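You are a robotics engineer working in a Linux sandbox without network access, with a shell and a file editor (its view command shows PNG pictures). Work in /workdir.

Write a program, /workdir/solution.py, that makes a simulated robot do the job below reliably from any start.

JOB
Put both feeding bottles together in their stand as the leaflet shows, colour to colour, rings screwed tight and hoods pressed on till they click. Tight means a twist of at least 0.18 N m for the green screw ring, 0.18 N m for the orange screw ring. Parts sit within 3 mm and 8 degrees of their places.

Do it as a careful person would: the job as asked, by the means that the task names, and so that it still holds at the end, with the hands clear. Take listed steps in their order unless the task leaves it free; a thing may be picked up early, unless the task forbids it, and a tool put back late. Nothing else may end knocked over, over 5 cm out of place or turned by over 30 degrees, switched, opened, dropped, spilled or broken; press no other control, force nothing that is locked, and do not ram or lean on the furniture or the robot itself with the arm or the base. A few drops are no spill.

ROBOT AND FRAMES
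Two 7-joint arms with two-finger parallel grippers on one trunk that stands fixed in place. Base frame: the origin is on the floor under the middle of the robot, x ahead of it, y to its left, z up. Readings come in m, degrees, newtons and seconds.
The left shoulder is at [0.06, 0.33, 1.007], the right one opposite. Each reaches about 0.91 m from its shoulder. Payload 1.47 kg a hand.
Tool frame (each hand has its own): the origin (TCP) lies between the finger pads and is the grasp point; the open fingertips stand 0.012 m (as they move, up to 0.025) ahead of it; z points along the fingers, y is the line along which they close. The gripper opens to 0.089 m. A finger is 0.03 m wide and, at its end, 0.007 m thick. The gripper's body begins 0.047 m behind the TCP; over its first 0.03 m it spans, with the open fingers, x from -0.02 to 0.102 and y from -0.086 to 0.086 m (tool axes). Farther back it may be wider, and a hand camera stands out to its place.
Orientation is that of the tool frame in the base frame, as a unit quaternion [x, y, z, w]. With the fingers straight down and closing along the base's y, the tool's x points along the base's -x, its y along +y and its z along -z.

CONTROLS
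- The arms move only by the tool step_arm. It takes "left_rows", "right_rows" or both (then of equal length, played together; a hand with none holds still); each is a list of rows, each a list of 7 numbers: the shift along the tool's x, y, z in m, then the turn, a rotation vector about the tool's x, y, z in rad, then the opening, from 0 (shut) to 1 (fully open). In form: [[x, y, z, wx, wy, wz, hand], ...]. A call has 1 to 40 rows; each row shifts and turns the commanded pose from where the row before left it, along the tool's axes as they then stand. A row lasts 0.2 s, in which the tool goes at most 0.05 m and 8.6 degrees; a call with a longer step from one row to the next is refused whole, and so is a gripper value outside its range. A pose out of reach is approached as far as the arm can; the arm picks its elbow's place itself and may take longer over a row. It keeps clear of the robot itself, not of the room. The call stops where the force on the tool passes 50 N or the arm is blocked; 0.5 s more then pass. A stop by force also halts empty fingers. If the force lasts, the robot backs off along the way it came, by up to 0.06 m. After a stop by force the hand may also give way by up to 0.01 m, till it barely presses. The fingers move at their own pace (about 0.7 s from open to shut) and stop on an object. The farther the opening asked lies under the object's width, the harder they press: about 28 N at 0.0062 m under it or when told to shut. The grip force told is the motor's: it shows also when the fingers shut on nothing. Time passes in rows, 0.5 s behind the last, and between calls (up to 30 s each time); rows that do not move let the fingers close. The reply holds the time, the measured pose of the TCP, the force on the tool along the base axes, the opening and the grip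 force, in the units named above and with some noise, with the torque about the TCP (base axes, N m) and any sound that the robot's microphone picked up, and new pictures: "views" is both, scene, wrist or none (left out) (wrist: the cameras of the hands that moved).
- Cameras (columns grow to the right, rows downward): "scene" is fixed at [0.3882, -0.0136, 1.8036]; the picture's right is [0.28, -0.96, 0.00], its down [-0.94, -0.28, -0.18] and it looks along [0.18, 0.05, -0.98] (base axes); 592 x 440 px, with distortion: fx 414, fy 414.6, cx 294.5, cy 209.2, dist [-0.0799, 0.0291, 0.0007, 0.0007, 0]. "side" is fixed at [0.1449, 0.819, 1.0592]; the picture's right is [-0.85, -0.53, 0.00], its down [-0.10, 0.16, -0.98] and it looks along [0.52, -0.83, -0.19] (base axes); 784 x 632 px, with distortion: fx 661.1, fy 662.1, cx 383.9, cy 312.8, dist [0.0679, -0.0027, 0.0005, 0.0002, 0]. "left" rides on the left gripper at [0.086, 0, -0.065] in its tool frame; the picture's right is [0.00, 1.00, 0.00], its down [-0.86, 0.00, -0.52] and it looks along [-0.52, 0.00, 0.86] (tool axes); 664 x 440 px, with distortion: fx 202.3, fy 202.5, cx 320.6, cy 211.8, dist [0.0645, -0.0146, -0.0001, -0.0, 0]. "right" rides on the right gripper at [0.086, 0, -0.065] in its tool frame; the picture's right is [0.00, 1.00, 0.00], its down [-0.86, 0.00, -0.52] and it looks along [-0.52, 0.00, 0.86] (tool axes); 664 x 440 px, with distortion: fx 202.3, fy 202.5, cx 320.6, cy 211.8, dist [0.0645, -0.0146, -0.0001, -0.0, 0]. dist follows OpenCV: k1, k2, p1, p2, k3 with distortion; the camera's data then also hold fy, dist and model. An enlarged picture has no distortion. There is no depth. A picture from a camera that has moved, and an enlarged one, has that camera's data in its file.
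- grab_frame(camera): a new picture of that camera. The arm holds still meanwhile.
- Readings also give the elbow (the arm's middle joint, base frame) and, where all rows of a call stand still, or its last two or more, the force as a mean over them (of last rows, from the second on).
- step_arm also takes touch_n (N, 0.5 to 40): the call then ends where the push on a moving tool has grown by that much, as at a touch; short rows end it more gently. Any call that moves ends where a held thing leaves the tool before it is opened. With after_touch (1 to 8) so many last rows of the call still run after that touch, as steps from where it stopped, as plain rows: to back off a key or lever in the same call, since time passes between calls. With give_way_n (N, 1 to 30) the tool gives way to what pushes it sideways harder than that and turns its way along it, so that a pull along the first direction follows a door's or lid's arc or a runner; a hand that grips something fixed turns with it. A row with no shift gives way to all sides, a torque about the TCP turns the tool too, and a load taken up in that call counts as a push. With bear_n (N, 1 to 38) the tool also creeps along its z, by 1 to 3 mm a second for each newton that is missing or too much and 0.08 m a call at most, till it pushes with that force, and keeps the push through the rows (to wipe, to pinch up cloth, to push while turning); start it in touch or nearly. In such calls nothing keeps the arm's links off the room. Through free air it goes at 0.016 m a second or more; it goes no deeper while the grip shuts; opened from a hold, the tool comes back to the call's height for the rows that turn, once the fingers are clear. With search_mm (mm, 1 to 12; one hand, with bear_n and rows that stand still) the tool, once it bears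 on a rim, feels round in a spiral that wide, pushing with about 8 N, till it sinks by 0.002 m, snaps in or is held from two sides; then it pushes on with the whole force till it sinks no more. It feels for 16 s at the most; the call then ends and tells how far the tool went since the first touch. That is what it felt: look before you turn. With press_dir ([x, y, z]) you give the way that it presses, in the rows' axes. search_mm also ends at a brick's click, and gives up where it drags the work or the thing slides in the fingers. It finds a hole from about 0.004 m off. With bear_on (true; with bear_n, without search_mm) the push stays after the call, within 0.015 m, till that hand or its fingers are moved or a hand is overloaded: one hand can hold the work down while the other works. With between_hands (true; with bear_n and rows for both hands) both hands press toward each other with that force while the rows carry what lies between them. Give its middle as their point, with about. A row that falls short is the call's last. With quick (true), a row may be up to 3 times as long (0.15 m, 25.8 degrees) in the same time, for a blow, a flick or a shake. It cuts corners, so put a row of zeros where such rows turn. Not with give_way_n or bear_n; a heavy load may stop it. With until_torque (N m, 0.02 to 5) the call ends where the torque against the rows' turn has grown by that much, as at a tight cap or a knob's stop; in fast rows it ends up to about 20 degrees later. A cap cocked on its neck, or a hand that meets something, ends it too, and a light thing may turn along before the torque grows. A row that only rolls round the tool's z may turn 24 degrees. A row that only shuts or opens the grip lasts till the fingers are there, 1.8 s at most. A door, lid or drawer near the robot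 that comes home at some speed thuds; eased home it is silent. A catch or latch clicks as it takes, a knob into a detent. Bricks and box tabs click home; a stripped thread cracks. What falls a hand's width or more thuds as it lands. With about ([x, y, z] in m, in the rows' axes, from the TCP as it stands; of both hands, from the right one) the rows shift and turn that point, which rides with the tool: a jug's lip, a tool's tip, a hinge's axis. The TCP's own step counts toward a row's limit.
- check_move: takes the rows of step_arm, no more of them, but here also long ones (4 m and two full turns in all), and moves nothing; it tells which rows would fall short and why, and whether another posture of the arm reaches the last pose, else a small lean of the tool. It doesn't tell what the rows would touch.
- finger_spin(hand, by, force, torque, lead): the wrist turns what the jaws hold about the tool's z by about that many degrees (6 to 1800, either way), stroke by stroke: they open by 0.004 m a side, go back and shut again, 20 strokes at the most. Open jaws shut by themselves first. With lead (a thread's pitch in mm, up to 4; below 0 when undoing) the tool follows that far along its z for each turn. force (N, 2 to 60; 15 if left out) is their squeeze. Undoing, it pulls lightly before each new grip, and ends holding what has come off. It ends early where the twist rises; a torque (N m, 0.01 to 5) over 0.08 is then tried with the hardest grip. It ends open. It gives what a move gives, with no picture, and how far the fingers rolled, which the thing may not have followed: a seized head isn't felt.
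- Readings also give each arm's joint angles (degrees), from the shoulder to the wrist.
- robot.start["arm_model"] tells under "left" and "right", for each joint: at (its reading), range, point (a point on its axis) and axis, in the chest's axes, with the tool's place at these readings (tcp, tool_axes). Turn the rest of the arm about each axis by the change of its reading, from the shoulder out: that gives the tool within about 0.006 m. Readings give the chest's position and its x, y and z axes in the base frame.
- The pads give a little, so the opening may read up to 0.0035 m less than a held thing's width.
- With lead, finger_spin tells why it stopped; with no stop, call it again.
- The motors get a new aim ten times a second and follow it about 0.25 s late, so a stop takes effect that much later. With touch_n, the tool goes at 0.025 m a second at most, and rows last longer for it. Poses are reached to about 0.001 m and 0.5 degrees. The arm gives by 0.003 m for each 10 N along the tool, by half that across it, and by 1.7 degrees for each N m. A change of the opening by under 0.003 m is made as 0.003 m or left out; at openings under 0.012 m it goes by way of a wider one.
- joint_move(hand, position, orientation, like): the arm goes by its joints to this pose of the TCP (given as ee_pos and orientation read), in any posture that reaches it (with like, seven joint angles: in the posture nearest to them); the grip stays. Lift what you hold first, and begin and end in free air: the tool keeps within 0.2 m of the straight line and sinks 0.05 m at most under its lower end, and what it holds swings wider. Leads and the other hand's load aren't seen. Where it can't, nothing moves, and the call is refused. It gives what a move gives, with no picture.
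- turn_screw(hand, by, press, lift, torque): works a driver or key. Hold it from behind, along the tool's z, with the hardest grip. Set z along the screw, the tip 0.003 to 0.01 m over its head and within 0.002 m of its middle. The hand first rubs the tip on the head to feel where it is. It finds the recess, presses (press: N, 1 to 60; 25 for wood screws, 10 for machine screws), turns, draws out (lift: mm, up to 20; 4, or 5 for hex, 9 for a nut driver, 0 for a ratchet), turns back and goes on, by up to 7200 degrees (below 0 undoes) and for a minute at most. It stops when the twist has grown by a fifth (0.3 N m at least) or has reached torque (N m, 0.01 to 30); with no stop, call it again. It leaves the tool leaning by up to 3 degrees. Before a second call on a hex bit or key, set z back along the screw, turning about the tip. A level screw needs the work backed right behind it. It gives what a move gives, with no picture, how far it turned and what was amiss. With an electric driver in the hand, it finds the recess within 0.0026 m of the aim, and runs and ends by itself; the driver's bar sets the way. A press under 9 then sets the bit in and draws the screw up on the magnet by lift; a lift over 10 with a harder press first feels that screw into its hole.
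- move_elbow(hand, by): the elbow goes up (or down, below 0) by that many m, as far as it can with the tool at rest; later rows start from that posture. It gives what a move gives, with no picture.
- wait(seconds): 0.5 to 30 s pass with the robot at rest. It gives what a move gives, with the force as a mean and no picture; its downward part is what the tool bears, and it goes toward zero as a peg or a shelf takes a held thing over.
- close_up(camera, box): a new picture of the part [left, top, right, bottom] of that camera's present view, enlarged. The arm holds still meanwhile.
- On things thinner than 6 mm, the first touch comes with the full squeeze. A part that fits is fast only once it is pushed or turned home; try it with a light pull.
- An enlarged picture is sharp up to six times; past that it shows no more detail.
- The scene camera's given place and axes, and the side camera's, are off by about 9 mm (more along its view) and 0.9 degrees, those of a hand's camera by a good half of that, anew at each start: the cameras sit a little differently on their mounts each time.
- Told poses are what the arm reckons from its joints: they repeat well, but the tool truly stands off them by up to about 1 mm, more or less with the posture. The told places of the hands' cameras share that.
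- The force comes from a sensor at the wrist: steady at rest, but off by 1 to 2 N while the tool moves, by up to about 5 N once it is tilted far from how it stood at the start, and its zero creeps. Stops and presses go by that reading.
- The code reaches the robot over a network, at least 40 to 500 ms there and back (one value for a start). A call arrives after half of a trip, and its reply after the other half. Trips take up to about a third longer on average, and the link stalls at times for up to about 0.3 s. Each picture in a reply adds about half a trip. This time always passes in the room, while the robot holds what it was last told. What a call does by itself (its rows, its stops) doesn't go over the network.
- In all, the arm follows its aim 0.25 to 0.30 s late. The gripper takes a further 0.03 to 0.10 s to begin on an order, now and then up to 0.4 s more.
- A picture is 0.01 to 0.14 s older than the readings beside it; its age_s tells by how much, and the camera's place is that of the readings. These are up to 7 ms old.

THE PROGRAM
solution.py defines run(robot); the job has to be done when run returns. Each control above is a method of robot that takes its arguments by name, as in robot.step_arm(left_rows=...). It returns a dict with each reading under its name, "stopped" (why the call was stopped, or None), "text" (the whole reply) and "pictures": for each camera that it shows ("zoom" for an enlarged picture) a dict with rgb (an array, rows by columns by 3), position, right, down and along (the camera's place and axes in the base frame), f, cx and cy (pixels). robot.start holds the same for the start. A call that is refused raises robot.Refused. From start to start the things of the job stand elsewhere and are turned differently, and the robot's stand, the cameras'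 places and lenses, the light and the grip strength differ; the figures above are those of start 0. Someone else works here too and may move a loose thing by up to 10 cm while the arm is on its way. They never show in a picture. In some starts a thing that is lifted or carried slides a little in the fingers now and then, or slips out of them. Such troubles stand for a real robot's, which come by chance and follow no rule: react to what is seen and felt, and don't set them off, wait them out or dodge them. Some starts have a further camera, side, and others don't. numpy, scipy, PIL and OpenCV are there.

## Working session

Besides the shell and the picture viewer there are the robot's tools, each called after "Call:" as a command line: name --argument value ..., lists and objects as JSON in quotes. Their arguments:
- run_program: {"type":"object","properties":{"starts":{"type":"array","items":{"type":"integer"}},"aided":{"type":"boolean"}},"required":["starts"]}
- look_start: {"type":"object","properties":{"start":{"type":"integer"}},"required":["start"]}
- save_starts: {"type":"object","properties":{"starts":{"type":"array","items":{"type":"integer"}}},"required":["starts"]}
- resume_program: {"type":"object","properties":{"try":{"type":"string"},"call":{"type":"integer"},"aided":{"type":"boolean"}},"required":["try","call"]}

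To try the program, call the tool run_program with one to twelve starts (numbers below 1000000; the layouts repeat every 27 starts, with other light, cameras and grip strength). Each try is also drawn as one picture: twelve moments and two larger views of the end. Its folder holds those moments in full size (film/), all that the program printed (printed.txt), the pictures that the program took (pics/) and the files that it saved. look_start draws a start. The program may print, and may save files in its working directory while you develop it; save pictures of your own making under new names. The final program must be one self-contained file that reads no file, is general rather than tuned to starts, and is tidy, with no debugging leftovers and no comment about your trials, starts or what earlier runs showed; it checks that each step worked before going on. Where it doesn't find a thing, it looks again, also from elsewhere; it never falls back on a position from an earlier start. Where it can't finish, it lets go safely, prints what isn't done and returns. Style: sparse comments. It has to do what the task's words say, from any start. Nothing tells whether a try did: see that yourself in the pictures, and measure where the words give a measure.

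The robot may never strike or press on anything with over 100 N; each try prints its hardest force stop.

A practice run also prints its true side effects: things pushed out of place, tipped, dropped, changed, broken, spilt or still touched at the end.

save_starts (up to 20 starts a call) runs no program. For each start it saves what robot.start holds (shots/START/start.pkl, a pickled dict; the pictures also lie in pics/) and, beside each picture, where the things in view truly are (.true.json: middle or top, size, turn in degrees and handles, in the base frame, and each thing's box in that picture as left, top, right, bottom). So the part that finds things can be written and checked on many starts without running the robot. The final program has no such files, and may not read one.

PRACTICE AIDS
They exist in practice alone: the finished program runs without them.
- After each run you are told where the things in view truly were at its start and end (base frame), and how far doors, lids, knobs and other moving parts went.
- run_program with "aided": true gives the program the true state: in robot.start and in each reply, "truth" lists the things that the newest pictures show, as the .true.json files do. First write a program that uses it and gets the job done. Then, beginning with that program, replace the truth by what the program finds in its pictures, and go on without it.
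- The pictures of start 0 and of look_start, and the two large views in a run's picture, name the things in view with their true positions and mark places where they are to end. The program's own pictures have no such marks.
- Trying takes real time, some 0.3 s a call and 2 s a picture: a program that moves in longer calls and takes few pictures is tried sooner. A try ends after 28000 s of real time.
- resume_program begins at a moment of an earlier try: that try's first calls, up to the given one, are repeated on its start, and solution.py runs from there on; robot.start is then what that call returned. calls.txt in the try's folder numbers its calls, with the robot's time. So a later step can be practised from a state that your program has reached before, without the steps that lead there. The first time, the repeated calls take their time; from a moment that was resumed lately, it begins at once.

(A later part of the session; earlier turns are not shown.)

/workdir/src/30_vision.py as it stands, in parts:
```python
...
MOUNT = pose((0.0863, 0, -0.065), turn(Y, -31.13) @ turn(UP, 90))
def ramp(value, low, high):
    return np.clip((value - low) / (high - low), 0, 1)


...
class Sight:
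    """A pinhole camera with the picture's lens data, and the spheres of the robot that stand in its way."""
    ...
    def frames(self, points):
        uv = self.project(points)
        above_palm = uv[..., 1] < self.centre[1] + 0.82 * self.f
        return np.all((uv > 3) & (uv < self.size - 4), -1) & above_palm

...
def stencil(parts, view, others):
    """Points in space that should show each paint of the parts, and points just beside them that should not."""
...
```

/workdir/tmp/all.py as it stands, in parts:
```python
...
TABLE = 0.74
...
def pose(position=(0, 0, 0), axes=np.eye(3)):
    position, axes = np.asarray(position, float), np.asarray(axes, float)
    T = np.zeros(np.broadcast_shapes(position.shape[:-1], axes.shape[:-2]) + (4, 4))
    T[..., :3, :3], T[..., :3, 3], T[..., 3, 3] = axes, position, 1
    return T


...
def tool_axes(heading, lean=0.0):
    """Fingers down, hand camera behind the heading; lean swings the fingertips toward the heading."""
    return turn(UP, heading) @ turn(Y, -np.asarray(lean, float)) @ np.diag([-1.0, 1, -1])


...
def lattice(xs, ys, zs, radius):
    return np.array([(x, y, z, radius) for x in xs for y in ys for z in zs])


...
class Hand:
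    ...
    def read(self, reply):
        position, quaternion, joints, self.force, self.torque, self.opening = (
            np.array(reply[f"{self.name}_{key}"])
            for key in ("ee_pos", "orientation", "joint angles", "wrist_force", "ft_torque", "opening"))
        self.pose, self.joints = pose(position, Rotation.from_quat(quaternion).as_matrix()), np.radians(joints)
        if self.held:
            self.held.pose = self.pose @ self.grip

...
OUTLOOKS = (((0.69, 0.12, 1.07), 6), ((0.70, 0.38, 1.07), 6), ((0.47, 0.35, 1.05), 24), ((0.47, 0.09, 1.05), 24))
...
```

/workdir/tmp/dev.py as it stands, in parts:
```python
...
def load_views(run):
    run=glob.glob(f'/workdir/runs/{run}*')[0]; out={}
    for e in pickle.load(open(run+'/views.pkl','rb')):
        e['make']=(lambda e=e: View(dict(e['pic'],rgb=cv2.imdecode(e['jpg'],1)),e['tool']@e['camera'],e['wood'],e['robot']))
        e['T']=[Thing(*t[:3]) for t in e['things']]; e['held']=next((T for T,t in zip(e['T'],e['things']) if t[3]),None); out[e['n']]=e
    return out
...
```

```bash
cd /workdir; cat src/30_vision.py src/40_survey.py src/50_scene.py
```

```text
# ---------------------------------------------------------------- seeing

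MOUNT = pose((0.0863, 0, -0.065), turn(Y, -31.13) @ turn(UP, 90))


def ramp(value, low, high):
    return np.clip((value - low) / (high - low), 0, 1)


def chroma(image):
    return -np.diff(np.log(image + 8.0), axis=-1)


class Sight:
    """A pinhole camera with the picture's lens data, and the spheres of the robot that stand in its way."""

    def __init__(self, picture, camera, robot):
        self.axes, self.eye, self.robot = camera[:3, :3], camera[:3, 3], robot
        self.f, self.centre = picture["f"], np.array([picture["cx"], picture["cy"]])
        self.size = np.array(picture["rgb"].shape[1::-1])

    def project(self, points):
        local = (points - self.eye) @ self.axes
        return self.centre + self.f * local[..., :2] / np.maximum(local[..., 2:], MM)

    def frames(self, points):
        uv = self.project(points)
        above_palm = uv[..., 1] < self.centre[1] + 0.82 * self.f
        return np.all((uv > 3) & (uv < self.size - 4), -1) & above_palm

    def shows(self, points, things):
        """Which points lie in the picture with neither the robot nor the things before them."""
        rays, depth = unit(points - self.eye), np.linalg.norm(points - self.eye, axis=1)
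        centres, radii = self.robot[:, :3] - self.eye, self.robot[:, 3] + 1.5 * MM
        ahead = np.minimum(np.maximum(rays @ centres.T, 0), depth[:, None])
        free = self.frames(points) & np.all(np.sum(centres ** 2, 1) - (2 * rays @ centres.T - ahead) * ahead > radii ** 2, 1)
        steps = np.arange(1.5 * MM, min(0.17, depth.min(initial=1)), 2.5 * MM)[:, None]
        for thing in things:
            aside = np.linalg.norm(np.cross(rays, thing.middle - self.eye), axis=1)
            near = free & (aside < thing.shape.reach)
            if near.any():
                free[near] = thing.distance(points[near, None] - steps * rays[near, None]).min(1) > -0.1 * MM
        return free


class View(Sight):
    """An enlarged picture, with its colours sorted into paints by how they differ from the table's wood."""

    def __init__(self, picture, camera, wood=(0, 0), robot=np.zeros((0, 4))):
        super().__init__(picture, camera, robot)
        self.image = cv2.GaussianBlur(picture["rgb"].astype(np.float32), (0, 0), 1)
        red, yellow = np.moveaxis(chroma(self.image) - np.float32(wood), -1, 0)
        warm, lime = (red + yellow) / 2, yellow - red
        light = self.image.max(-1) / np.median(self.image.max(-1))
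        blue = ramp(yellow, -0.36, -0.5) * ramp(red, -0.33, -0.47)
        self.paints = {
            "blue": blue,
            "green": ramp(lime, 0.35, 0.55) * ramp(red, -0.15, -0.3) * ramp(yellow, -0.15, 0),
            "orange": ramp(warm, 0.02, 0.22) * ramp(red, -0.02, 0.06) * ramp(lime, -0.45, -0.3) * ramp(light, 0.4, 0.7),
            "tan": ramp(lime, 0.07, 0.15) * ramp(lime, 0.45, 0.35) * ramp(red, 0.14, 0.07),
            "white": ramp(warm, -0.12, -0.2) * ramp(np.abs(lime), 0.25, 0.15) * (1 - blue) * ramp(light, 0.45, 0.65),
            "wood": ramp(np.abs(warm), 0.19, 0.11) * ramp(np.abs(lime), 0.2, 0.12)}

    def share(self, points, paints):
        """How much each point's pixel looks like its paint; the points' last but one axis runs with the paints."""
        uv, found = self.project(points), np.zeros(points.shape[:-1])
        for paint in np.unique(paints):
            found[..., paints == paint] = sample(self.paints[paint], uv[..., paints == paint, :])
        return found

    def edges(self, points, normals, paints, span):
        """The offset along each normal to the best edge within the span, a trust in it, and the size of a pixel."""
        pixel = MM / np.linalg.norm(self.project(points + MM * normals) - self.project(points), axis=1)
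        half = int(max(2, span / np.median(pixel)))
        offsets = np.arange(-half - 3, half + 4)[:, None] * pixel
        line = points + offsets[..., None] * normals
        colours = sample(self.image, self.project(line))
        slope = np.linalg.norm(colours[3:-1] - colours[1:-3], axis=-1)
        peak = (slope[1:-1] >= slope[:-2]) & (slope[1:-1] > slope[2:])
        trust = peak * (1 - np.exp(-slope[1:-1] / 25))
        if paints is not None:
            share = self.share(line, paints)
            trust *= share[:-6] * (1 - 0.75 * share[6:])
        best, each = np.argmax(trust * (1 - 0.4 * np.linspace(-1, 1, len(trust))[:, None] ** 2), 0), np.arange(len(points))
        before, at, after = (slope[best + k, each] for k in range(3))
        fine = np.clip((before - after) / np.minimum(2 * (before - 2 * at + after), -1e-6), -0.5, 0.5)
        return offsets[best + 3, each] + fine * pixel, trust[best, each], pixel


def fit(T, pivot, outline, views, spread, axes=np.eye(3), spans=(3, 2, 1, 0.6)):
    """Move the pose T till its outline lies on the pictures' edges.

    `outline(T, view)` gives points, tangents, outward sides and paints. `spread` is how far the pose may
    be off along (mm) and about (degrees) the given axes through the pivot. Returns the pose and the share
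    of the outline that the pictures bear out."""
    spread = np.array(spread, float) * np.repeat([MM, np.pi / 180], 3) + 1e-9
    state, moved, support = np.zeros(6), T, 0.0
    for span in np.array(spans) * MM:
        rows = []
        for view in views:
            points, tangents, sides, paints = outline(moved, view)
            if len(points) > 5:
                normals = unit(np.cross(tangents, points - view.eye))
                normals *= np.where(np.sum(normals * sides, 1) < 0, -1, 1)[:, None]
                lever = np.cross(points - pivot - axes @ state[:3], normals)
                rows.append((np.hstack([normals @ axes, lever @ axes]), *view.edges(points, normals, paints, span)))
        if not rows:
            return T, 0.0
        J, offsets, trust, pixel = (np.concatenate(column) for column in zip(*rows))
        noise, step = 0.4 * pixel + 0.1 * MM, np.zeros(6)
        for width in (1, 0.7, 0.5, 0.35, 0.35):
            weight = trust / (1 + ((offsets - J @ step) / np.maximum(width * span, noise)) ** 2) ** 2 / (2 * noise) ** 2
            step = np.linalg.solve(J.T @ (weight[:, None] * J) + np.diag(spread ** -2),
                                   J.T @ (weight * offsets) - state / spread ** 2)
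        state += step
        moved = shifted(about(pivot, Rotation.from_rotvec(axes @ state[3:]).as_matrix()) @ T, axes @ state[:3])
        support = np.mean((np.abs(offsets - J @ step) < 3 * noise) & (trust > 0.03))
    return moved, support


def visible_outline(thing, sight, others):
    found = thing.outline(sight)
    seen = sight.shows(found[0] + 0.3 * MM * unit(found[2]), [thing, *others])
    return [column[seen] for column in found]


def fit_thing(thing, views, others, spread, **options):
    T, support = fit(thing.pose, thing.middle, lambda T, view: visible_outline(thing.at(T), view, others),
                     views, spread, **options)
    return thing.at(T), support


def finger_outline(width):
    """The straight edges of the fingers that the hand camera sees: points, tangents, outward sides (tool frame)."""
    edges = [((15.32, 3, -2.2), (15.32, 5.5, -2.2), 3), ((15.32, 7.03, -4), (15.32, 7.03, -15), 10),
             ((11, 0.08, -1.03), (-11, 0.08, -1.03), 14), ((-15.29, 0.08, -7), (-15.29, 0.08, -29), 14),
             ((7.22, 14, -13), (7.22, 14, -23), 8), ((7.22, 11.5, -11.2), (7.22, 13.2, -11.2), 2)]
    lines = [np.linspace(*edge) * MM for edge in edges]
    points, tangents = np.vstack(lines), np.vstack([np.gradient(line, axis=0) for line in lines])
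    finger = np.array([points + (0, width / 2, fingertip(width)), tangents, points - (0, 0.004, -0.017)])
    return np.concatenate([finger, finger * (1, -1, 1)], 1)


def calibrate(pictures, widths):
    """The hand camera's true pose on the tool, from pictures of the fingers at these openings."""
    outlines = {View(picture, MOUNT): finger_outline(width) for picture, width in zip(pictures, widths)}
    shifts, score = lattice(*[np.arange(-15, 16) * MM] * 3, 0)[:, None, :3], 0
    for view, outline in outlines.items():
        points, tangents, sides = outline[:, ::2]
        normals = unit(np.cross(tangents, points - view.eye))
        normals *= np.sign(np.sum(normals * sides, 1))[:, None] * MM
        light = cv2.GaussianBlur(np.log(view.image.max(-1) + 10), (0, 0), 1.7)
        inner, outer = (sample(light, view.project(shifts + points + side * normals)) for side in (-1, 1))
        score += np.clip(outer - inner, -0.5, 0.5).mean(1)

    def outline(T, view):
        points, tangents, sides = outlines[view]
        seen = view.frames(apply(T, points))
        return apply(T, points)[seen], tangents[seen] @ T[:3, :3].T, sides[seen], None

    T, support = fit(pose(shifts[score.argmax(), 0]), MOUNT[:3, 3], outline, list(outlines), (4, 4, 4, 0.35, 0.35, 0.35),
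                     spans=(2, 1.5, 1, 0.7, 0.5, 0.5))
    return inverse(T) @ MOUNT, support


def stencil(parts, view, others):
    """Points in space that should show each paint of the parts, and points just beside them that should not."""
    middle = np.mean([part.middle for part in parts], 0)
    reach = max(np.linalg.norm(part.middle - middle) + part.shape.reach for part in parts) + 6 * MM
    across = np.arange(-reach, reach, max(2 * MM, reach / 17))
    targets = apply(along(middle, middle - view.eye), lattice(across, across, [0], 0)[:, :3])
    rays = unit(targets - view.eye)
    points = targets - reach * rays
    closest, least = points.copy(), np.ones(len(rays))
    for _ in range(22):
        gap = np.min([part.distance(points) for part in parts], 0)
        closest[gap < least], least = points[gap < least], np.minimum(gap, least)
        points += np.where(gap < 0.3 * MM, 0, np.maximum(gap, MM))[:, None] * rays
    keep = (least < 0.3 * MM) | ((least > MM) & (least < 6 * MM))
    keep[keep] = view.shows(closest[keep], others)
    points, inside = closest[keep], least[keep] < 0.3 * MM
    owner, paints = np.argmin([part.distance(points) for part in parts], 0), np.zeros(len(points), "U6")
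    for index, part in enumerate(parts):
        own = part.shape.paint(part.local(points[owner == index]))
        paints[owner == index] = np.where(own == "own", part.colour, own)
    return points, paints, inside


def match(parts, views, others, shifts=np.zeros((1, 3))):
    """How well the parts, moved by each shift, cover their colours in the pictures: 1 at best, NaN if unseen."""
    rows = []
    for view in views:
        points, paints, inside = stencil(parts, view, others)
        rows.append((view.share(points + shifts[:, None], paints).T, paints, inside))
    share, paints, inside = (np.concatenate(column) for column in zip(*rows))
    if inside.sum() < 25 or inside.all():
        return np.full(len(shifts), np.nan)
    kinds = [inside & (paints == paint) for paint in np.unique(paints[inside])]
    cover = np.average([share[kind].mean(0) for kind in kinds], 0, [np.sqrt(kind.sum()) for kind in kinds])
    return cover - share[~inside].mean(0)


def search(parts, views, others, pivot, turns, span, axes=np.eye(3)):
    """The best of these turns about the axes' z and of the shifts across it: the score and the motion."""
    steps = np.linspace(-span, span, 9)
    shifts, best = lattice(steps, steps, [0], 0)[:, :3] @ axes.T, (-1.0, np.eye(4))
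    for degrees in turns:
        motion = about(pivot, turn(axes[:, 2], degrees))
        scores = np.nan_to_num(match([part.at(motion @ part.pose) for part in parts], views, others, shifts), nan=-1)
        if scores.max() > best[0]:
            best = scores.max(), shifted(motion, shifts[scores.argmax()])
    return best


# ---------------------------------------------------------------- surveying the table

CELL, TALLEST = 0.005, 0.27
GRID = np.stack(np.meshgrid(np.arange(0.2, 1.15, CELL), np.arange(-0.8, 0.7, CELL), [TABLE], indexing="ij"), -1)[:, :, 0]


def resting_ways(shape):
    """The attitudes in which a shape stays on the table, its base first, each posed with its middle over the origin."""
    if isinstance(shape, Blocks) or shape is SHAPES["socket"]:
        return [pose((0, 0, TABLE))]
    rim = np.vstack([shape.starts, shape.starts * (-1, 1)])
    ways = []
    for *normal, depth in ConvexHull(rim).equations:
        feet = rim[np.abs(rim @ normal + depth) < 1e-6]
        lean = np.degrees(np.arctan2(normal[0], -normal[1]))
        side = (feet - (0, shape.balance)) @ (-normal[1], normal[0])
        if normal[0] > -1e-6 and side.min() < -2 * MM and side.max() > 2 * MM and np.ptp(side) > 0.3 * shape.height:
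            axes = turn(Y, abs(lean))
            ways.append(pose((-axes[0, 2] * shape.balance, 0, TABLE - depth), axes))
    return sorted(ways, key=lambda T: -T[2, 2])


def best_views(views, point, count):
    framed = [view for view in views if view.frames(point + lattice(*[(-0.02, 0.02)] * 3, 0)[:, :3]).all()]
    return sorted(framed, key=lambda view: np.linalg.norm(view.eye - point))[:count]


def blobs(views, thing, count):
    """Places on the table over which the thing's main paint gathers in all views."""
    points = GRID + UP * (thing.foot[2] + thing.axis[2] * thing.shape.balance - TABLE)
    paint = "white" if thing.kind == "bottle" else thing.colour
    framed = [view.frames(points) for view in views]
    total = sum(seen * sample(view.paints[paint], view.project(points)) for view, seen in zip(views, framed))
    cover, size = (total / np.maximum(sum(framed), 1.3)) ** 2, min(thing.shape.radius, 0.045) / CELL
    score = ndimage.uniform_filter(cover, int(2 * size)) - 1.3 * ndimage.uniform_filter(cover, int(3.5 * size))
    score = ndimage.gaussian_filter(score, 1)
    peaks = (score == ndimage.maximum_filter(score, 9)) & (score > 0.01)
    return GRID[peaks][np.argsort(-score[peaks])[:count]] - UP * TABLE


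def settle(parts, views, others, span, turning):
    """Search round the parts' place on the table, coarsely first; the score and the motion."""
    motion, score = np.eye(4), -1.0
    for turns in (range(0, 360, 20), (-10, -5, 0, 5, 10), (-2, 0, 2)):
        moved = [part.at(motion @ part.pose) for part in parts]
        pivot = moved[0].foot + moved[0].axis * moved[0].shape.balance
        score, step = search(moved, views, others, pivot, turns if turning else [0], span)
        motion, span = step @ motion, span / 3.5
        if score < 0.25:
            break
    return score, motion


def refine(thing, views, others, spread=3):
    """Fit a thing that rests on the table; one that lies may also turn and rock."""
    lying = abs(thing.axis[2]) < 0.99
    return fit_thing(thing, views, others, (spread, spread, 2, 5, 5, 5) if lying else (spread, spread, 0, 0, 0, 0))


def sightings(thing, views, known, ways):
    """The places where the thing may rest, each with a rating."""
    found = []
    for way in ways:
        for place in blobs(views, thing.at(way), 10):
            trial = thing.at(shifted(way, place))
            near = best_views(views, trial.middle, 4)
            if near and not any(overlap(trial, other) for other in known):
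                score, motion = settle([trial], near, known, 0.018, thing.kind == "rack" or abs(way[2, 2]) < 0.99)
                trial, support = trial.at(motion @ trial.pose), 1
                if score > 0.25 and thing.kind != "rack":
                    trial, support = refine(trial, near, known)
                found.append((score * support * (score > 0.25), trial))
    return found


def overlap(thing, other):
    return np.linalg.norm((thing.middle - other.middle)[:2]) < 0.022


def locate(wanted, views, known, ways):
    """Give the wanted things the best-rated places that nothing else has taken."""
    known, rated = list(known), []
    for thing in {str(thing): thing for thing in wanted}.values():
        rated += sightings(thing, views, known, resting_ways(thing.shape)[ways])
    for rating, trial in sorted(rated, key=lambda sighting: -sighting[0]):
        thing = next((thing for thing in wanted if thing.pose is None and str(thing) == str(trial)), None)
        if thing and rating > (0.7 if thing.kind == "rack" else 0.15) and not any(overlap(trial, other) for other in known):
            thing.pose = trial.pose
            known.append(thing)


def unexplained(view, things):
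    """Two maps of the picture: bare wood, and what is neither wood, nor the robot, nor one of the things."""
    taken = np.zeros(view.size[::-1], np.uint8)
    for thing in things:
        outline = cv2.convexHull(np.clip(view.project(apply(thing.pose, thing.shape.cloud)), -5e3, 5e3).astype(np.int32))
        cv2.fillConvexPoly(taken, outline, 1)
    for *centre, radius in np.vstack([view.robot, TRUNK]):
        depth = (centre - view.eye) @ view.axes[:, 2]
        if depth > radius:
            cv2.circle(taken, view.project(np.array(centre)).astype(int).tolist(), int(1.4 * view.f * radius / depth), 1, -1)
    taken = cv2.dilate(taken, np.ones((11, 11), np.uint8)) > 0
    patches, _ = ndimage.label(ndimage.binary_opening(view.paints["wood"] > 0.4, iterations=2) | taken)
    wood = (patches > 0) & (np.bincount(patches.ravel())[patches] > 8000)
    return np.stack([wood & ~taken, ~wood & ~taken], -1).astype(np.float32)


def clutter_heights(views, things):
    """How high everything else on the table may stand over each cell of the grid."""
    maps = [unexplained(view, things) for view in views]

    def filled(cells, level, witnesses):
        points, cells = GRID[cells] + UP * level, cells.copy()
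        wood, strange = sum(view.frames(points)[:, None] * sample(found, view.project(points))
                            for view, found in zip(views, maps)).T
        cells[cells] = (wood < 0.5) & (strange > witnesses - 0.5)
        return ndimage.binary_opening(cells, np.ones((3, 3)))

    standing = filled(GRID[..., 0] > 0.3, 0, 2)
    groups, _ = ndimage.label(standing)
    wide = [k for k, box in enumerate(ndimage.find_objects(groups), 1) if (box[1].stop - box[1].start) * CELL > 0.28]
    # The wide ones are leaflets, which lean back from their front edge.
    leaflets = np.maximum.accumulate(np.isin(groups, wide), 0)
    heights = np.minimum(1.75 * CELL * np.cumsum(leaflets, 0), TALLEST)
    standing &= ~leaflets
    for level in np.arange(0.01, TALLEST, 0.01):
        heights[standing] = np.maximum(heights[standing], level)
        overhang = filled(ndimage.binary_dilation(standing, np.ones((3, 3))), level, 2) if level < 0.07 else False
        standing = filled(standing, level, 0) | overhang
    return heights


class Scene:
    """What is known of the table. A thing whose pose is None has yet to be found."""

    def __init__(self):
        self.rack, self.plate = Thing("rack", "white"), Thing("plate", "white")
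        self.stacks = {colour: [Thing("socket", colour)] for colour in COLOURS}
        self.loose = [Thing(kind, PAINTS.get(kind, colour)) for kind in SEATS for colour in COLOURS]
        self.area = None
        self.set_clutter(np.interp(GRID[..., 0], (0.6, 0.75), (0.19, TALLEST)))

    def missing(self):
        return [thing for thing in self.loose + [stack[0] for stack in self.stacks.values()] if thing.pose is None]

    def things(self, *but):
        every = [self.rack, self.plate, *self.loose, *itertools.chain(*self.stacks.values())]
        return [thing for thing in every if thing.pose is not None and thing not in but]

    def set_clutter(self, heights):
        free = np.arange(0, TALLEST + 0.13, 0.01) >= heights[..., None] + np.where(heights > 0, 0.005, 0)[..., None]
        self.field = ndimage.distance_transform_edt(free, sampling=(CELL, CELL, 0.01)) - CELL / 2

    def set_plate(self):
        green, orange = (stack[0].foot for stack in self.stacks.values())
        self.plate.pose = pose((green + orange) / 2, turn(UP, np.degrees(np.arctan2(*(orange - green)[1::-1]))))

    def room(self, spheres, but=(), enough=0.03):
        """The least gap between each set of spheres and all that stands on the table."""
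        centres, radii = spheres[..., :3], spheres[..., 3]
        cells = np.moveaxis((centres - GRID[0, 0]) / (CELL, CELL, 0.01), -1, 0)
        clutter = ndimage.map_coordinates(self.field, cells, order=1, mode="nearest")
        return (np.minimum(clutter, gap_to(self.things(*but), centres, radii + enough)) - radii).min(-1)


def headroom(spheres):
    return (spheres[..., 2] - spheres[..., 3]).min(-1) - TABLE
```

```bash
cd /workdir; cat src/60_rig.py dev/99_debug.py tmp/dev.py tmp/l.py tmp/v.py; cat tmp/t17.py
```

```text
# ---------------------------------------------------------------- moving the robot

class Hand:
    def __init__(self, start, name):
        self.name, self.side = name, 1 if name == "left" else -1
        self.arm, self.lens = Arm(start, name), start["pictures"][name]
        self.camera, self.wood = MOUNT, (0, 0)
        self.held = self.grip = self.grasp = None
        self.read(start)
        self.aim, self.order = self.pose, FULL_OPENING
        self.parking = self.posture((0.36, 0.45, 1.08), 0)

    def read(self, reply):
        position, quaternion, joints, self.force, self.torque, self.opening = (
            np.array(reply[f"{self.name}_{key}"])
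            for key in ("ee_pos", "orientation", "joint angles", "wrist_force", "ft_torque", "opening"))
        self.pose, self.joints = pose(position, Rotation.from_quat(quaternion).as_matrix()), np.radians(joints)
        if self.held:
            self.held.pose = self.pose @ self.grip

    def posture(self, position, tilt):
        """Joint angles for a place on the hand's own side, with the camera outward."""
        return self.arm.postures(pose(np.multiply(position, (1, self.side, 1)), tool_axes(180, -tilt))[None])[0][0]

    def spheres(self):
        """The gripper and its load, in the tool frame."""
        load = with_radii(apply(self.grip, self.held.shape.cloud), 2 * MM) if self.held else np.zeros((0, 4))
        return np.vstack([hand_spheres(self.opening), load])

    def body(self, q):
        return np.vstack([carried(self.arm.forward(q), self.spheres()), self.arm.spheres(q)])


class Rig:
    def __init__(self, robot, scene):
        self.robot, self.scene, self.sounds = robot, scene, []
        self.hands = [Hand(robot.start, name) for name in HANDS]
        self.setbacks, self.random = 0, np.random.default_rng(0)

    def chance(self, shape):
        return self.random.normal(0, 3 * self.setbacks, shape)

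    def other(self, hand):
        return self.hands[hand is self.hands[0]]

    def call(self, control, **arguments):
        try:
            reply = getattr(self.robot, control)(**arguments)
        except self.robot.Refused as refusal:
            raise Trouble(f"{control} was refused: {refusal}") from None
        for hand in self.hands:
            if f"{hand.name}_ee_pos" in reply:
                hand.read(reply)
        self.sounds.append(str(reply.get("heard")))
        return reply

    def play(self, hand, path, **options):
        """Lead the tool through the poses, one a row; tells why it stopped early, if it did."""
        rows, aim = [], hand.aim
        for goal in path:
            # The robot takes four decimals, so each row makes up for the rounding of the last.
            step = inverse(aim) @ goal
            row = np.round([*step[:3, 3], *Rotation.from_matrix(step[:3, :3]).as_rotvec()], 4)
            aim = aim @ pose(row[:3], Rotation.from_rotvec(row[3:]).as_matrix())
            rows.append([*row.tolist(), min(hand.order / FULL_OPENING, 1)])
        for first in range(0, len(rows), 40):
            stopped = self.call("step_arm", **{f"{hand.name}_rows": rows[first:first + 40]}, **options)["stopped"]
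            if stopped:
                hand.aim = hand.pose
                if "left the tool" in stopped:
                    raise Trouble(stopped)
                return stopped
        hand.aim = aim
        return None

    def slide(self, hand, goal, step=0.03, **options):
        """Move the tool straight through free air."""
        stopped = self.play(hand, line(hand.aim, goal, step), **options)
        if stopped or np.linalg.norm((hand.pose - goal)[:3, 3]) > 5 * MM:
            hand.aim = hand.pose
            raise Trouble(stopped or f"the {hand.name} hand fell short")
        hand.aim = between(goal, hand.pose, 3)[0]

    def lower(self, hand, goal, slowly):
        """Go down toward the goal, the last stretch slowly; tells whether the tool met something."""
        above = shifted(goal, UP * min(slowly, (hand.aim - goal)[2, 3]))
        return bool(self.play(hand, np.concatenate([line(hand.aim, above, 4 * MM), line(above, goal, MM)]), touch_n=3.5))

    def jaws(self, hand, width):
        hand.order = width
        self.play(hand, [hand.aim] * 2)

    def clearance(self, hand, q):
        """How clear the arm, its gripper and its load are of everything else at these joint angles."""
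        tool, links = carried(hand.arm.forward(q), hand.spheres()), hand.arm.spheres(q)[..., 3:, :]
        every, other = np.concatenate([tool, links], -2), self.other(hand)
        return np.min([self.scene.room(every, [hand.held]), 2 * headroom(every),
                       apart(every, np.vstack([other.body(other.joints), TRUNK])) - 0.01], 0)

    def route(self, hand, goal):
        """Joint angles to pass through on a clear way to the goal."""
        ends = np.array([hand.joints, goal])
        tools, snug = hand.arm.forward(ends), self.clearance(hand, ends)

        @functools.cache
        def clear(a, b):
            q = np.linspace(nodes[a], nodes[b], 3 + int(np.abs(nodes[b] - nodes[a]).sum() / 0.05))
            way = np.linalg.norm(hand.arm.forward(q)[:, None, :3, 3] - tools[:, :3, 3], axis=-1)
            return np.all(self.clearance(hand, q) > np.minimum(0.025, (snug - MM + 0.15 * (way - 0.01)).min(1)))

        nodes, detours = [*ends, hand.parking, hand.posture((0.45, 0.2, 1.15), 0)], []
        for q, tool in zip(ends, tools):
            inward = unit((hand.arm.shoulder - tool[:3, 3]) * (1, 1, 0))
            offsets = lattice((0, 0.04, 0.12), [0], (0.04, 0.1, 0.2), 0)[:, :3] @ np.array([inward, Y, UP])
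            raised, reached = hand.arm.solve(shifted(tool, offsets), q, 10, posture=False)
            detours.append([()] + [(len(nodes) + k,) for k in range(reached.sum())])
            nodes += list(raised[reached])
        ways = [(0, *leave, *via, *arrive, 1) for leave, arrive in itertools.product(*detours) for via in ((), (2,), (3,))]
        for way in sorted(ways, key=lambda way: 0.3 * len(way) + np.abs(np.diff([nodes[k] for k in way], axis=0)).sum()):
            if all(clear(a, b) for a, b in zip(way, way[1:])):
                return [q for a, b in zip(way, way[1:]) for q in np.linspace(
                    nodes[a], nodes[b], 2 + int(np.abs(nodes[b] - nodes[a])[:6].max() / 1.3))[1:]]
        raise Trouble(f"the {hand.name} hand has no clear way")

    def travel(self, hand, goal):
        for q in self.route(hand, goal):
            self.swing(hand, q)
        self.call("wait", seconds=0.5)

    def swing(self, hand, q, splits=2):
        """Go straight through joint space; where the robot will not, in two halves."""
        T = hand.arm.forward(q)
        try:
            stopped = self.call("joint_move", hand=hand.name, position=T[:3, 3].tolist(), like=np.degrees(q).tolist(),
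                                orientation=Rotation.from_matrix(T[:3, :3]).as_quat().tolist())["stopped"]
        except Trouble:
            if not splits:
                raise
            for goal in ((hand.joints + q) / 2, q):
                self.swing(hand, goal, splits - 1)
            return
        hand.aim = hand.pose if stopped else T
        if stopped:
            raise Trouble(stopped)

    def park(self, hand):
        if np.linalg.norm((hand.arm.forward(hand.parking) - hand.pose)[:3, 3]) > 0.02:
            self.travel(hand, hand.parking)

    def blinds(self, hand, tool):
        """The spheres of the robot that may hide things from the hand's camera."""
        other = self.other(hand)
        return np.vstack([carried(tool, hand_spheres(hand.opening)[:-4]), carried(other.pose, hand_spheres(other.opening))])

    def sight(self, hand, tool):
        return Sight(hand.lens, tool @ hand.camera, self.blinds(hand, tool))

    def picture(self, hand, box):
        return self.call("close_up", camera=hand.name, box=[int(side) for side in box])["pictures"]["zoom"]

    def view(self, hand, box):
        picture = self.picture(hand, box)
        axes = Rotation.from_matrix(np.column_stack([picture[key] for key in ("right", "down", "along")]))
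        hand.pose = pose(picture["position"], axes.as_matrix()) @ inverse(MOUNT)
        if hand.held:
            hand.held.pose = hand.pose @ hand.grip
        return View(picture, hand.pose @ hand.camera, hand.wood, self.blinds(hand, hand.pose))

    def look(self, hand, things, margin=0.012):
        """An enlarged picture of the things."""
        sight = self.sight(hand, hand.pose)
        points = np.vstack([apply(thing.pose, thing.shape.cloud) for thing in things])
        uv = np.clip(sight.project(points[:, None] + margin * np.vstack([sight.axes.T[:2], -sight.axes.T[:2]])), 0, sight.size)
        low, high = uv.min((0, 1)), uv.max((0, 1))
        half = sight.size / 2 * max(1 / 6, *(high - low) / sight.size)
        middle = np.clip((low + high) / 2, half, sight.size - half)
        return self.view(hand, [*middle - half, *middle + half])

    def calibrate(self, hand):
        """Find how the camera truly sits on the gripper, and the colour of the table's wood."""
        for place in ((0.68, 0.14, 1.08), (0.62, 0.05, 1.08), (0.58, 0.2, 1.1)):
            self.travel(hand, hand.posture(place, 45))
            pictures, widths = [], []
            for width in (0.3 * FULL_OPENING, FULL_OPENING):
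                self.jaws(hand, width)
                pictures.append(self.picture(hand, [170, 225, 470, 424]))
                widths.append(hand.opening)
            table = pictures[-1]["rgb"][:300].astype(np.float32)
            hand.wood = np.median(chroma(table)[table.max(-1) > 70], 0)
            hand.camera, support = calibrate(pictures, widths)
            if support > 0.85:
                return
        raise Trouble(f"the {hand.name} camera does not show the fingers clearly")


# ================= development hooks =================
import pickle, time, traceback
np.set_printoptions(precision=1, suppress=True, linewidth=220)
DBG = dict(n=0, truth={}, views=[], depth=0, t0=time.time(), last=None)
def _log(*a): print(f"{DBG['n']:3d}", ' ' * DBG['depth'] + ' '.join(str(x) for x in a))
def _true(thing):
    name = {'bottle': thing.colour + ' feeding bottle', 'teat': 'teat', 'vent tube': 'vent tube', 'socket': 'bottle stand', 'rack': 'drip rack', 'plate': 'bottle stand'}.get(thing.kind, str(thing))
    C = [t for t in DBG['last'] or [] if t['name'] == name]
    if not C or thing.pose is None: return ''
    def mid(t):
        c = np.array(t['centre'])
        return c + turn(UP, t['yaw'])[:, 0] * (-.045 if thing.colour == 'green' else .045) if thing.kind == 'socket' else c
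    t = min(C, key=lambda t: np.linalg.norm(mid(t) - thing.middle))
    return f"err {(thing.middle - mid(t)) / MM} tilt {angle(thing.axis, UP):.1f}/{t['tilt']}"
_call = Rig.call
def call(self, control, **a):
    DBG['n'] += 1
    try: r = _call(self, control, **a)
    except Trouble as e:
        _log('REFUSED', control, str(e)[:300])
        if 'like' in a:
            h = self.hands[HANDS.index(a['hand'])]; P = h.arm.forward(np.linspace(h.joints, np.radians(a['like']), 21))[:, :3, 3]
            _log('   from', np.degrees(h.joints).round(), 'to', np.round(a['like']), 'dev %.0f sink %.0f' % (np.linalg.norm(P - np.linspace(P[0], P[-1], 21), axis=1).max() / MM, (min(P[0, 2], P[-1, 2]) - P[:, 2].min()) / MM))
        raise
    if r.get('truth'): DBG['last'] = r['truth']
    name = a.get('hand') or next((k[:-5] for k in a if k.endswith('_rows')), None)
    if name:
        h = self.hands[HANDS.index(name)]
        extra = [l[:110] for l in r['text'].split('\n') if l and not l.startswith(('left_', 'right_', 'chest', 'clock', 'left joints', 'right joints', 'stopped:'))]
        _log('.', control[:5], name[0], len(a.get(name + '_rows', [])) or '', np.round(h.pose[:3, 3] / MM, 1), 'F', h.force, 'Tz %.2f op %.1f' % (h.torque[2], h.opening / MM), r[name + '_grasp_force'],
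             'dq %.0f' % np.abs(np.degrees(h.joints) - a['like']).max() if 'like' in a else '', extra or '')
    return r
Rig.call = call
_play = Rig.play
def play(self, hand, path, **o):
    r = _play(self, hand, path, **o)
    if not r and len(path) > 2: _log('  miss', (hand.pose - path[-1])[:3, 3] / MM, '%.2f' % np.degrees(Rotation.from_matrix(hand.pose[:3, :3].T @ path[-1][:3, :3]).magnitude()))
    return r
Rig.play = play
_view, _picture = Rig.view, Rig.picture
def picture(self, hand, box):
    DBG['pic'] = _picture(self, hand, box); return DBG['pic']
def view(self, hand, box):
    v = _view(self, hand, box); p = DBG['pic']
    DBG['views'].append(dict(n=DBG['n'], hand=hand.name, pic={k: p[k] for k in p if k != 'rgb'}, jpg=cv2.imencode('.png', p['rgb'])[1], tool=hand.pose, camera=hand.camera, wood=hand.wood, robot=v.robot, opening=hand.opening,
                             things=[(t.kind, t.colour, t.pose.copy(), t is hand.held) for t in self.scene.things()], truth=DBG['last']))
    return v
Rig.view, Rig.picture = view, picture
_fit_thing = fit_thing
def fit_thing(thing, views, others, spread, **o):
    f, s = _fit_thing(thing, views, others, spread, **o)
    if len(views) == 1 and DBG.get('in') != 'survey': _log('fit', thing, 'sup %.2f' % s, 'n', len(visible_outline(f, views[0], others)[0]), 'mv', (f.middle - thing.middle) / MM, '%.1f' % angle(f.axis, thing.axis), _true(f))
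    return f, s
def _wrap(cls, name):
    f = getattr(cls, name)
    def g(self, *a, **k):
        def d(x):
            if isinstance(x, Plan): return '%s tilt %.0f cost %.0f w%.0f q%s' % (x.hand.name, angle(x.grip[:3, 2], -UP) * np.sign(x.grip[2, 0] + 1e-9), x.cost, x.grasp.width / MM, np.degrees(x.joints).round().astype(int).tolist())
            return x.name if isinstance(x, Hand) else str(x) if isinstance(x, (Thing, str)) else ''
        _log('>', name, *map(d, a)); DBG['depth'] += 1; old = DBG.get('in'); DBG['in'] = name
        try:
            r = f(self, *a, **k)
            if name == 'survey':
                for t in self.scene.things(): _log(t, np.round(t.middle / MM), _true(t))
            return r
        except Trouble as e:
            if not getattr(e, 'told', 0): _log('!! TROUBLE', str(e)[:200]); e.told = 1; DBG.setdefault('troubles', []).append(f"{DBG['n']}:{str(e)[:70]}")
            raise
        finally: DBG['depth'] -= 1; DBG['in'] = old
    setattr(cls, name, g)
for _n in [n for n in 'survey pick put_down relocate seat add reach tighten press recover inspect flip clear_way'.split() if hasattr(Job, n)]: _wrap(Job, _n)
_run = run
def run(robot):
    try: _run(robot)
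    except Exception: print(traceback.format_exc()[-1500:])
    pickle.dump(DBG['views'], open('views.pkl', 'wb'))
    print(' ' * 4000, '\nEND calls', DBG['n'], 'real %.0f cpu %.0f' % (time.time() - DBG['t0'], time.process_time()), DBG.get('troubles'))
import glob,pickle,time,sys,os
os.environ.setdefault('OMP_NUM_THREADS','1'); os.environ.setdefault('OPENBLAS_NUM_THREADS','1')
exec(compile(''.join(open(f).read() for f in sorted(glob.glob('/workdir/src/*.py'))),'/workdir/tmp/all.py','exec'))
open('/workdir/tmp/all.py','w').write(''.join(open(f).read() for f in sorted(glob.glob('/workdir/src/*.py'))))
cv2.setNumThreads(1)
np.set_printoptions(precision=2,suppress=True,linewidth=200)
def truth_things(tr):
    out=[]
    for t in tr:
        n=t['name']; c=np.array(t['centre']); f=np.r_[c[:2],t['foot_top_z'][0]]; col=n.split()[0]
        if 'feeding' in n: out.append(Thing('bottle',col,pose(f)))
        elif 'screw ring' in n: out.append(Thing('screw ring',col,pose(f)))
        elif 'hood' in n: out.append(Thing('hood',col,pose(f)))
        elif n=='teat': out.append(Thing('teat','tan',pose(f)))
        elif n=='vent tube': out.append(Thing('vent tube','blue',pose(c-UP*.0375)))
        elif n=='drip rack': out.append(Thing('rack','white',pose(f,turn(UP,t['yaw']))))
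        elif n=='bottle stand':
            R=turn(UP,t['yaw']); out+=[Thing('socket','green',pose(f-.045*R[:,0])),Thing('socket','orange',pose(f+.045*R[:,0])),Thing('plate','white',pose(f,R))]
    return out
def alltruth(log,st):
    seen={}
    for tr in [st['truth']]+[e['truth'] for e in log]:
        for t in tr or []: seen[(t['name'],tuple(np.round(t['centre'],2)))]=t
    return list(seen.values())
def load_survey(s):
    log,st=pickle.load(open(f'/workdir/runs/019_start{s}/survey.pkl','rb')); views=[]; cal={}
    for h in HANDS:
        E=[e for e in log if e['tag']=='fingers' and e['hand']==h]
        M,sup=calibrate([e['pic'] for e in E],[e['opening'] for e in E])
        im=E[0]['pic']['rgb'][:300].astype('f4'); wood=np.median(chroma(im)[im.max(-1)>70],0); cal[h]=(M,sup,wood)
        for e in log:
            if e['tag']=='survey' and e['hand']==h:
                c=e['pic']; T=pose(c['position'],Rotation.from_matrix(np.column_stack([c['right'],c['down'],c['along']])).as_matrix())@inverse(MOUNT)
                S=hand_spheres(e['opening'])[:-4]; views.append(View(c,T@M,wood,np.c_[apply(T,S[:,:3]),S[:,3]])); views[-1].hand=h
    return views,truth_things(alltruth(log,st)),cal,st
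def draw(view,things,im=None,col=(0,0,255),k=1):
    im=cv2.resize(view.image[...,::-1].astype('u1'),None,fx=k,fy=k) if im is None else im
    for t in things:
        if isinstance(t.shape,Blocks):
            for m,h in zip(t.shape.middles,t.shape.halves):
                C=view.project(apply(t.pose,m+h*lattice((-1,1),(-1,1),(-1,1),0)[:,:3]))*k
                if np.abs(C).max()<5000:
                    for a in range(8):
                        for b in (1,2,4):
                            if a&b: cv2.line(im,tuple(C[a].astype(int).tolist()),tuple(C[a^b].astype(int).tolist()),(255,0,0),1)
            continue
        p,_,sd,_=t.outline(view); p=p[view.shows(p+.3*MM*unit(sd),things)]
        for u in np.rint((view.project(p)+.5)*k-.5).astype(int): im[max(0,u[1]):u[1]+k,max(0,u[0]):u[0]+k]=col
    return im
def load_views(run):
    run=glob.glob(f'/workdir/runs/{run}*')[0]; out={}
    for e in pickle.load(open(run+'/views.pkl','rb')):
        e['make']=(lambda e=e: View(dict(e['pic'],rgb=cv2.imdecode(e['jpg'],1)),e['tool']@e['camera'],e['wood'],e['robot']))
        e['T']=[Thing(*t[:3]) for t in e['things']]; e['held']=next((T for T,t in zip(e['T'],e['things']) if t[3]),None); out[e['n']]=e
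    return out
def montage(ims,cols=3,w=640):
    ims=[cv2.resize(i,(w,int(w*440/664)),interpolation=cv2.INTER_AREA) for i in ims]
    while len(ims)%cols: ims.append(ims[0]*0)
    cv2.imwrite('/workdir/tmp/a.png',np.vstack([np.hstack(ims[i:i+cols]) for i in range(0,len(ims),cols)]))
# l.py RUN from to [all]: compact log
import sys,re,glob
f=glob.glob(f'/workdir/runs/{sys.argv[1]}*')[0]+'/printed.txt'; a,b=int(sys.argv[2]),int(sys.argv[3]); full=len(sys.argv)>4
for l in open(f):
    m=re.match(r'\s*(\d+) ',l)
    if not m or not a<=int(m[1])<=b: continue
    if not full and (' miss ' in l or '. joint' in l or 'REFUSED' in l or '  from [' in l): continue
    l=re.sub(r"\['stopped in row (\d+) \(\w+ hand\): the force on the tool changed.*",r'TOUCH\1',l); l=re.sub(r'\s+',' ',l).replace('[ ','[').replace(' ]',']').replace('. step_ ','').replace('screw ring','ring').replace('blue vent tube','vent').replace('tan teat','teat')
    print(l.strip()[:150])
# v.py RUN n1 n2 ... : pictures with the believed outlines (before the fit)
exec(open('/workdir/tmp/dev.py').read())
E=load_views(sys.argv[1]); ims=[]
for n in map(int,sys.argv[2:]):
    e=E[min(E,key=lambda k:abs(k-n))]; v=e['make'](); im=cv2.imdecode(e['jpg'],1)[...,::-1].copy()
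    T=[t for t in e['T'] if v.frames(t.middle[None])[0] or np.linalg.norm(t.middle-e['tool'][:3,3])<.2]
    im=draw(v,T,im); cv2.putText(im,str(e['n']),(5,20),0,.7,(0,255,255),2); ims.append(im)
montage(ims,3 if len(ims)!=4 else 2)
import pickle,numpy as np,collections
rows=pickle.load(open('/workdir/tmp/colours.pkl','rb'))
D=np.array([r[4:] for r in rows],float); cls=np.array([r[3] for r in rows]); kind=np.array([r[2] for r in rows]); run=np.array([r[0]+r[1][0] for r in rows])
red,yellow=(-np.diff(np.log(D[:,:3]+8),axis=1)-D[:,3:5]).T; top=D[:,:3].max(1); light=top/D[:,5]
ramp=lambda v,a,b:np.clip((v-a)/(b-a),0,1)
warm,lime=(red+yellow)/2,yellow-red
def old():
    blue = ramp(yellow, -0.36, -0.5) * ramp(red, -0.33, -0.47)
    return {"blue": blue,"green": ramp(lime, 0.35, 0.55) * ramp(red, -0.15, -0.3) * ramp(yellow, -0.15, 0),
            "orange": ramp(warm, 0.02, 0.22) * ramp(red, -0.02, 0.06) * ramp(lime, -0.45, -0.3) * ramp(light, 0.4, 0.7),
            "tan": ramp(lime, 0.07, 0.15) * ramp(lime, 0.45, 0.35) * ramp(red, 0.14, 0.07),
            "white": ramp(warm, -0.12, -0.2) * ramp(np.abs(lime), 0.25, 0.15) * (1 - blue) * ramp(light, 0.45, 0.65),
            "wood": ramp(np.abs(warm), 0.19, 0.11) * ramp(np.abs(lime), 0.2, 0.12)}
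def new():
    glare = ramp(top, 240, 250) * ramp(light, 1.05, 1.2)
    blue = ramp(yellow, -0.17, -0.3) * ramp(red, -0.36, -0.48)
    rosy = red + 0.14 * glare
    return {"blue": blue,"green": ramp(lime, 0.3, 0.5) * ramp(red, -0.15, -0.3) * ramp(yellow, -0.2, -0.05),
            "orange": ramp(rosy, 0.03, 0.14) * ramp(yellow, -0.17, -0.04) * ramp(lime, -0.45, -0.3) * ramp(light, 0.35, 0.6),
            "tan": ramp(lime, 0.07, 0.15) * ramp(lime, 0.45, 0.35) * ramp(red, 0.14, 0.07),
            "white": ramp(warm, -0.12, -0.2) * ramp(np.abs(lime), 0.25, 0.15) * (1 - blue) * ramp(light, 0.45, 0.65),
            "wood": ramp(np.abs(warm), 0.19, 0.11) * ramp(np.abs(lime), 0.2, 0.12) * (1 - glare)}
for name,P in (('old',old()),('new',new())):
    print(name)
    for k,c in sorted(set(zip(kind,cls))):
        m=(kind==k)&(cls==c); per=sorted((P[c][m&(run==r)].mean(),r) for r in set(run[m]) if (m&(run==r)).sum()>40)
        worst={p:max(P[p][m&(run==r)].mean() for _,r in per) for p in P if p!=c}
        print(f' {k:10s} {c:6s} mean {P[c][m].mean():.2f} worst',' '.join(f'{a:.2f}:{r[-3:]}' for a,r in per[:3]),'| other',' '.join(f'{p}{v:.2f}' for p,v in worst.items() if v>.15))
```

```bash
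cd /workdir; cat tmp/t14.py; cat tmp/t11.py; ls tmp | tr '\n' ' '; ls runs | tr '\n' ' '
```

```text
exec(open('/workdir/tmp/dev.py').read())
ims=[]
for run,kind,col,xy in (('023_start66','hood','orange',(.592,.094)),('023_start76','bottle','orange',(.367,-.059))):
    E=load_views(run); views=[e['make']() for e in list(E.values())[:8]]
    t=Thing(kind,col,pose((*xy,TABLE))); near=best_views(views,t.middle,4)
    print(len(near),[ (np.round(r,2),np.round(f.foot[:2],3)) for r,f in sightings(Thing(kind,col),views,[],resting_ways(t.shape)[:1])][:6], match([t],near,[]), refine(t,near,[])[1])
    for v in near[:3]:
        u=v.project(t.middle).astype(int); im=draw(v,[t]); P=np.dstack([v.paints['white'],v.paints['tan'],v.paints['orange']])*255
        c=lambda im: cv2.copyMakeBorder(im,200,200,200,200,0)[u[1]+130:u[1]+270,u[0]+100:u[0]+300]
        ims+=[c(im),c(P.astype('u1'))]
montage(ims,6,300)
exec(open('tmp/dev.py').read())
class Fake:
    Refused=KeyError
def world(s):
    if s>=54:
        views,truth,cal,st=load_survey(s); P=[Thing(*p) for p in pickle.load(open(f'tmp/det{s}.pkl','rb'))]; H=clutter_heights(views,P)
    r=Fake(); r.start=pickle.load(open(f'shots/{s%27}/start.pkl','rb')); sc=Scene(); sc.set_clutter(H); rig=Rig(r,sc)
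    for t in [sc.rack,sc.plate,*sc.loose,*[x[0] for x in sc.stacks.values()]]:
        p=next(p for p in P if str(p)==str(t)); P.remove(p); t.pose=p.pose
    for h in rig.hands: h.joints=h.parking; h.pose=h.arm.forward(h.joints)
    return rig,sc
def desc(p):
    z=p.grip[:3,2]; return '%s t%d c%.0f'%(p.hand.name[0],round(angle(z,-UP)*np.sign(p.grip[2,0]+1e-9)),p.cost)
if __name__=='__main__':
  for s in map(int,sys.argv[1:]):
    rig,sc=world(s); t0=time.time(); out=[]
    for kind in SEATS:
        for col,stack in sc.stacks.items():
            C=[(plan_pick(rig,h,p,stack),p) for p in sc.loose if p.kind==kind and p.colour==PAINTS.get(kind,col) for h in rig.hands]
            pl,p=min(C,key=lambda c:c[0].cost); out.append(kind[0]+':'+desc(pl))
            p.pose=seat_pose(p,stack); sc.loose.remove(p); stack.append(p)
        if kind=='screw ring':
            for col,stack in sc.stacks.items():
                t1=time.time()
                try: a,b,n=plan_hold(rig,stack); out.append('[H %s S %s %d %.0fs]'%(desc(a),desc(b),n,time.time()-t1))
                except Trouble: out.append('[NOHOLD]')
    print(s,'%.0fs'%(time.time()-t0),' '.join(out),flush=True)
a.png all.py b.png b1.png b2.png c.png col.pkl col.py col2.py colours.pkl det54.pkl det55.pkl det56.pkl det57.pkl det58.pkl det59.pkl det60.pkl det61.pkl det62.pkl det63.pkl det64.pkl det65.pkl dev.py fing.py fing2.py l.py m0.png m1.png m2.png mont.py mounts.pkl mz.py o1.txt o2.txt prof.py rays.pkl t1.py t10.py t11.py t12.py t13.py t14.py t15.py t16.py t17.py t2.py t3.py t4.py t5.py t6.py t7.py t8.py t9.py tk.py tr.py truth.txt v.py 003_start0 004_start0 005_start0 006_start9 007_start9 008_start9 009_start9 010_start9 011_start9 012_start9 013_start9 014_start9 015_start27 016_start27 017_start28 018_start28 019_start54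 019_start55 019_start56 019_start57 019_start58 019_start59 019_start60 019_start61 019_start62 019_start63 019_start64 019_start65 020_start9 021_start54 021_start55 021_start56 021_start58 021_start60 021_start9 022_start54 022_start55 022_start56 022_start57 022_start58 022_start59 022_start60 022_start61 022_start62 022_start9 023_start66 023_start67 023_start68 023_start69 023_start70 023_start71 023_start72 023_start73 023_start74 023_start75 023_start76 023_start77 
```

View /workdir/start0/pics/000_scene.png

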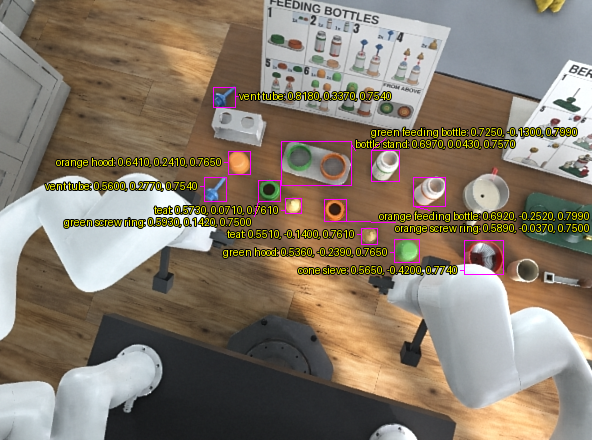

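```bash
cd /workdir; python - <<'E'
import re
f='src/30_vision.py'; s=open(f).read()
a=s.index('        light = self.image.max(-1) / np.median'); b=s.index('            "tan":')
s=s[:a]+'''        bright = self.image.max(-1)
        light = bright / np.median(bright)
        glare = ramp(bright, 240, 250) * ramp(light, 1.05, 1.2)
        blue = ramp(yellow, -0.17, -0.3) * ramp(red, -0.36, -0.48)
        self.paints = {
            "blue": blue,
            "green": ramp(lime, 0.3, 0.5) * ramp(red, -0.15, -0.3) * ramp(yellow, -0.2, -0.05),
            "orange": (ramp(red + 0.14 * glare, 0.03, 0.14) * ramp(yellow, -0.17, -0.04) * ramp(lime, -0.45, -0.3)
                       * ramp(light, 0.35, 0.6)),
'''+s[b:]
s=s.replace('"wood": ramp(np.abs(warm), 0.19, 0.11) * ramp(np.abs(lime), 0.2, 0.12)}','"wood": ramp(np.abs(warm), 0.19, 0.11) * ramp(np.abs(lime), 0.2, 0.12) * (1 - glare)}')
s=s.replace('''    rows = []
    for view in views:
        points, paints, inside = stencil(parts, view, others)''','''    rows = [(np.zeros((0, len(shifts))), np.zeros(0, str), np.zeros(0, bool))]
    for view in views:
        points, paints, inside = stencil(parts, view, others)''')
open(f,'w').write(s)
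E
cat > tmp/t18.py <<'E'
exec(open('/workdir/tmp/dev.py').read())
E=load_views('023_start76'); e=list(E.values())[0]; v=e['make']()
def cov(OUT,z):
    xs=np.arange(.2,1.05,.05); ys=np.arange(.65,-.01,-.05); P=np.array([[(x,y,TABLE+z) for y in ys] for x in xs]); n=0
    for side in (1,-1):
        for p,t in OUT:
            T=pose(np.multiply(p,(1,side,1)),tool_axes(180,-t)); s=Sight(dict(e['pic'],rgb=v.image),T@MOUNT,v.robot)
            n=n+s.frames(P[:,:,None]+lattice(*[(-.02,.02)]*3,0)[:,:3]).all(-1)
    for x,r in zip(xs[::-1],n[::-1]): print('%.2f'%x,''.join(map(str,r)))
for O in (OUTLOOKS,(((0.69, 0.12, 1.07), 6), ((0.70, 0.38, 1.07), 6), ((0.46, 0.35, 1.07), 6), ((0.46, 0.09, 1.07), 6)),(((0.69, 0.12, 1.07), 6), ((0.70, 0.38, 1.07), 6), ((0.42, 0.35, 1.07), 18), ((0.42, 0.09, 1.07), 18))):
    print(O); cov(O,.06)
E
python tmp/t18.py | pr -3 -t -w 90 -l 19
```

```text
(((0.69, 0.12, 1.07), 6), ((0 (((0.69, 0.12, 1.07), 6), ((0 (((0.69, 0.12, 1.07), 6), ((0
1.00 00000000000000	      1.00 00000000000000	    1.00 00000000000000
0.95 00000000000000	      0.95 00000000000000	    0.95 00000000000000
0.90 00000000000000	      0.90 00000000000000	    0.90 00000000000000
0.85 01111122222222	      0.85 01111122222222	    0.85 01111122222222
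0.80 01111122222222	      0.80 01111122222222	    0.80 01111122222222
0.75 12222344446644	      0.75 11111222223322	    0.75 11111222223322
0.70 12222344446644	      0.70 11111222223322	    0.70 11111222223322
0.65 12222344466654	      0.65 11111222233332	    0.65 12222344456654
0.60 22223344466654	      0.60 11223334456554	    0.60 12223344456654
0.55 22223344566664	      0.55 12223344556654	    0.55 22223344566654
0.50 22233444566666	      0.50 12233344566656	    0.50 22233444566666
0.45 11111222233332	      0.45 11111222233332	    0.45 11111222233332
0.40 11111222233332	      0.40 11111222233332	    0.40 11111222233332
0.35 00000000000000	      0.35 11111222333334	    0.35 11111222333332
0.30 00000000000000	      0.30 11112222333334	    0.30 11112222333334
0.25 00000000000000	      0.25 11112223333344	    0.25 00000000000000
0.20 00000000000000	      0.20 00000000000000	    0.20 00000000000000
```

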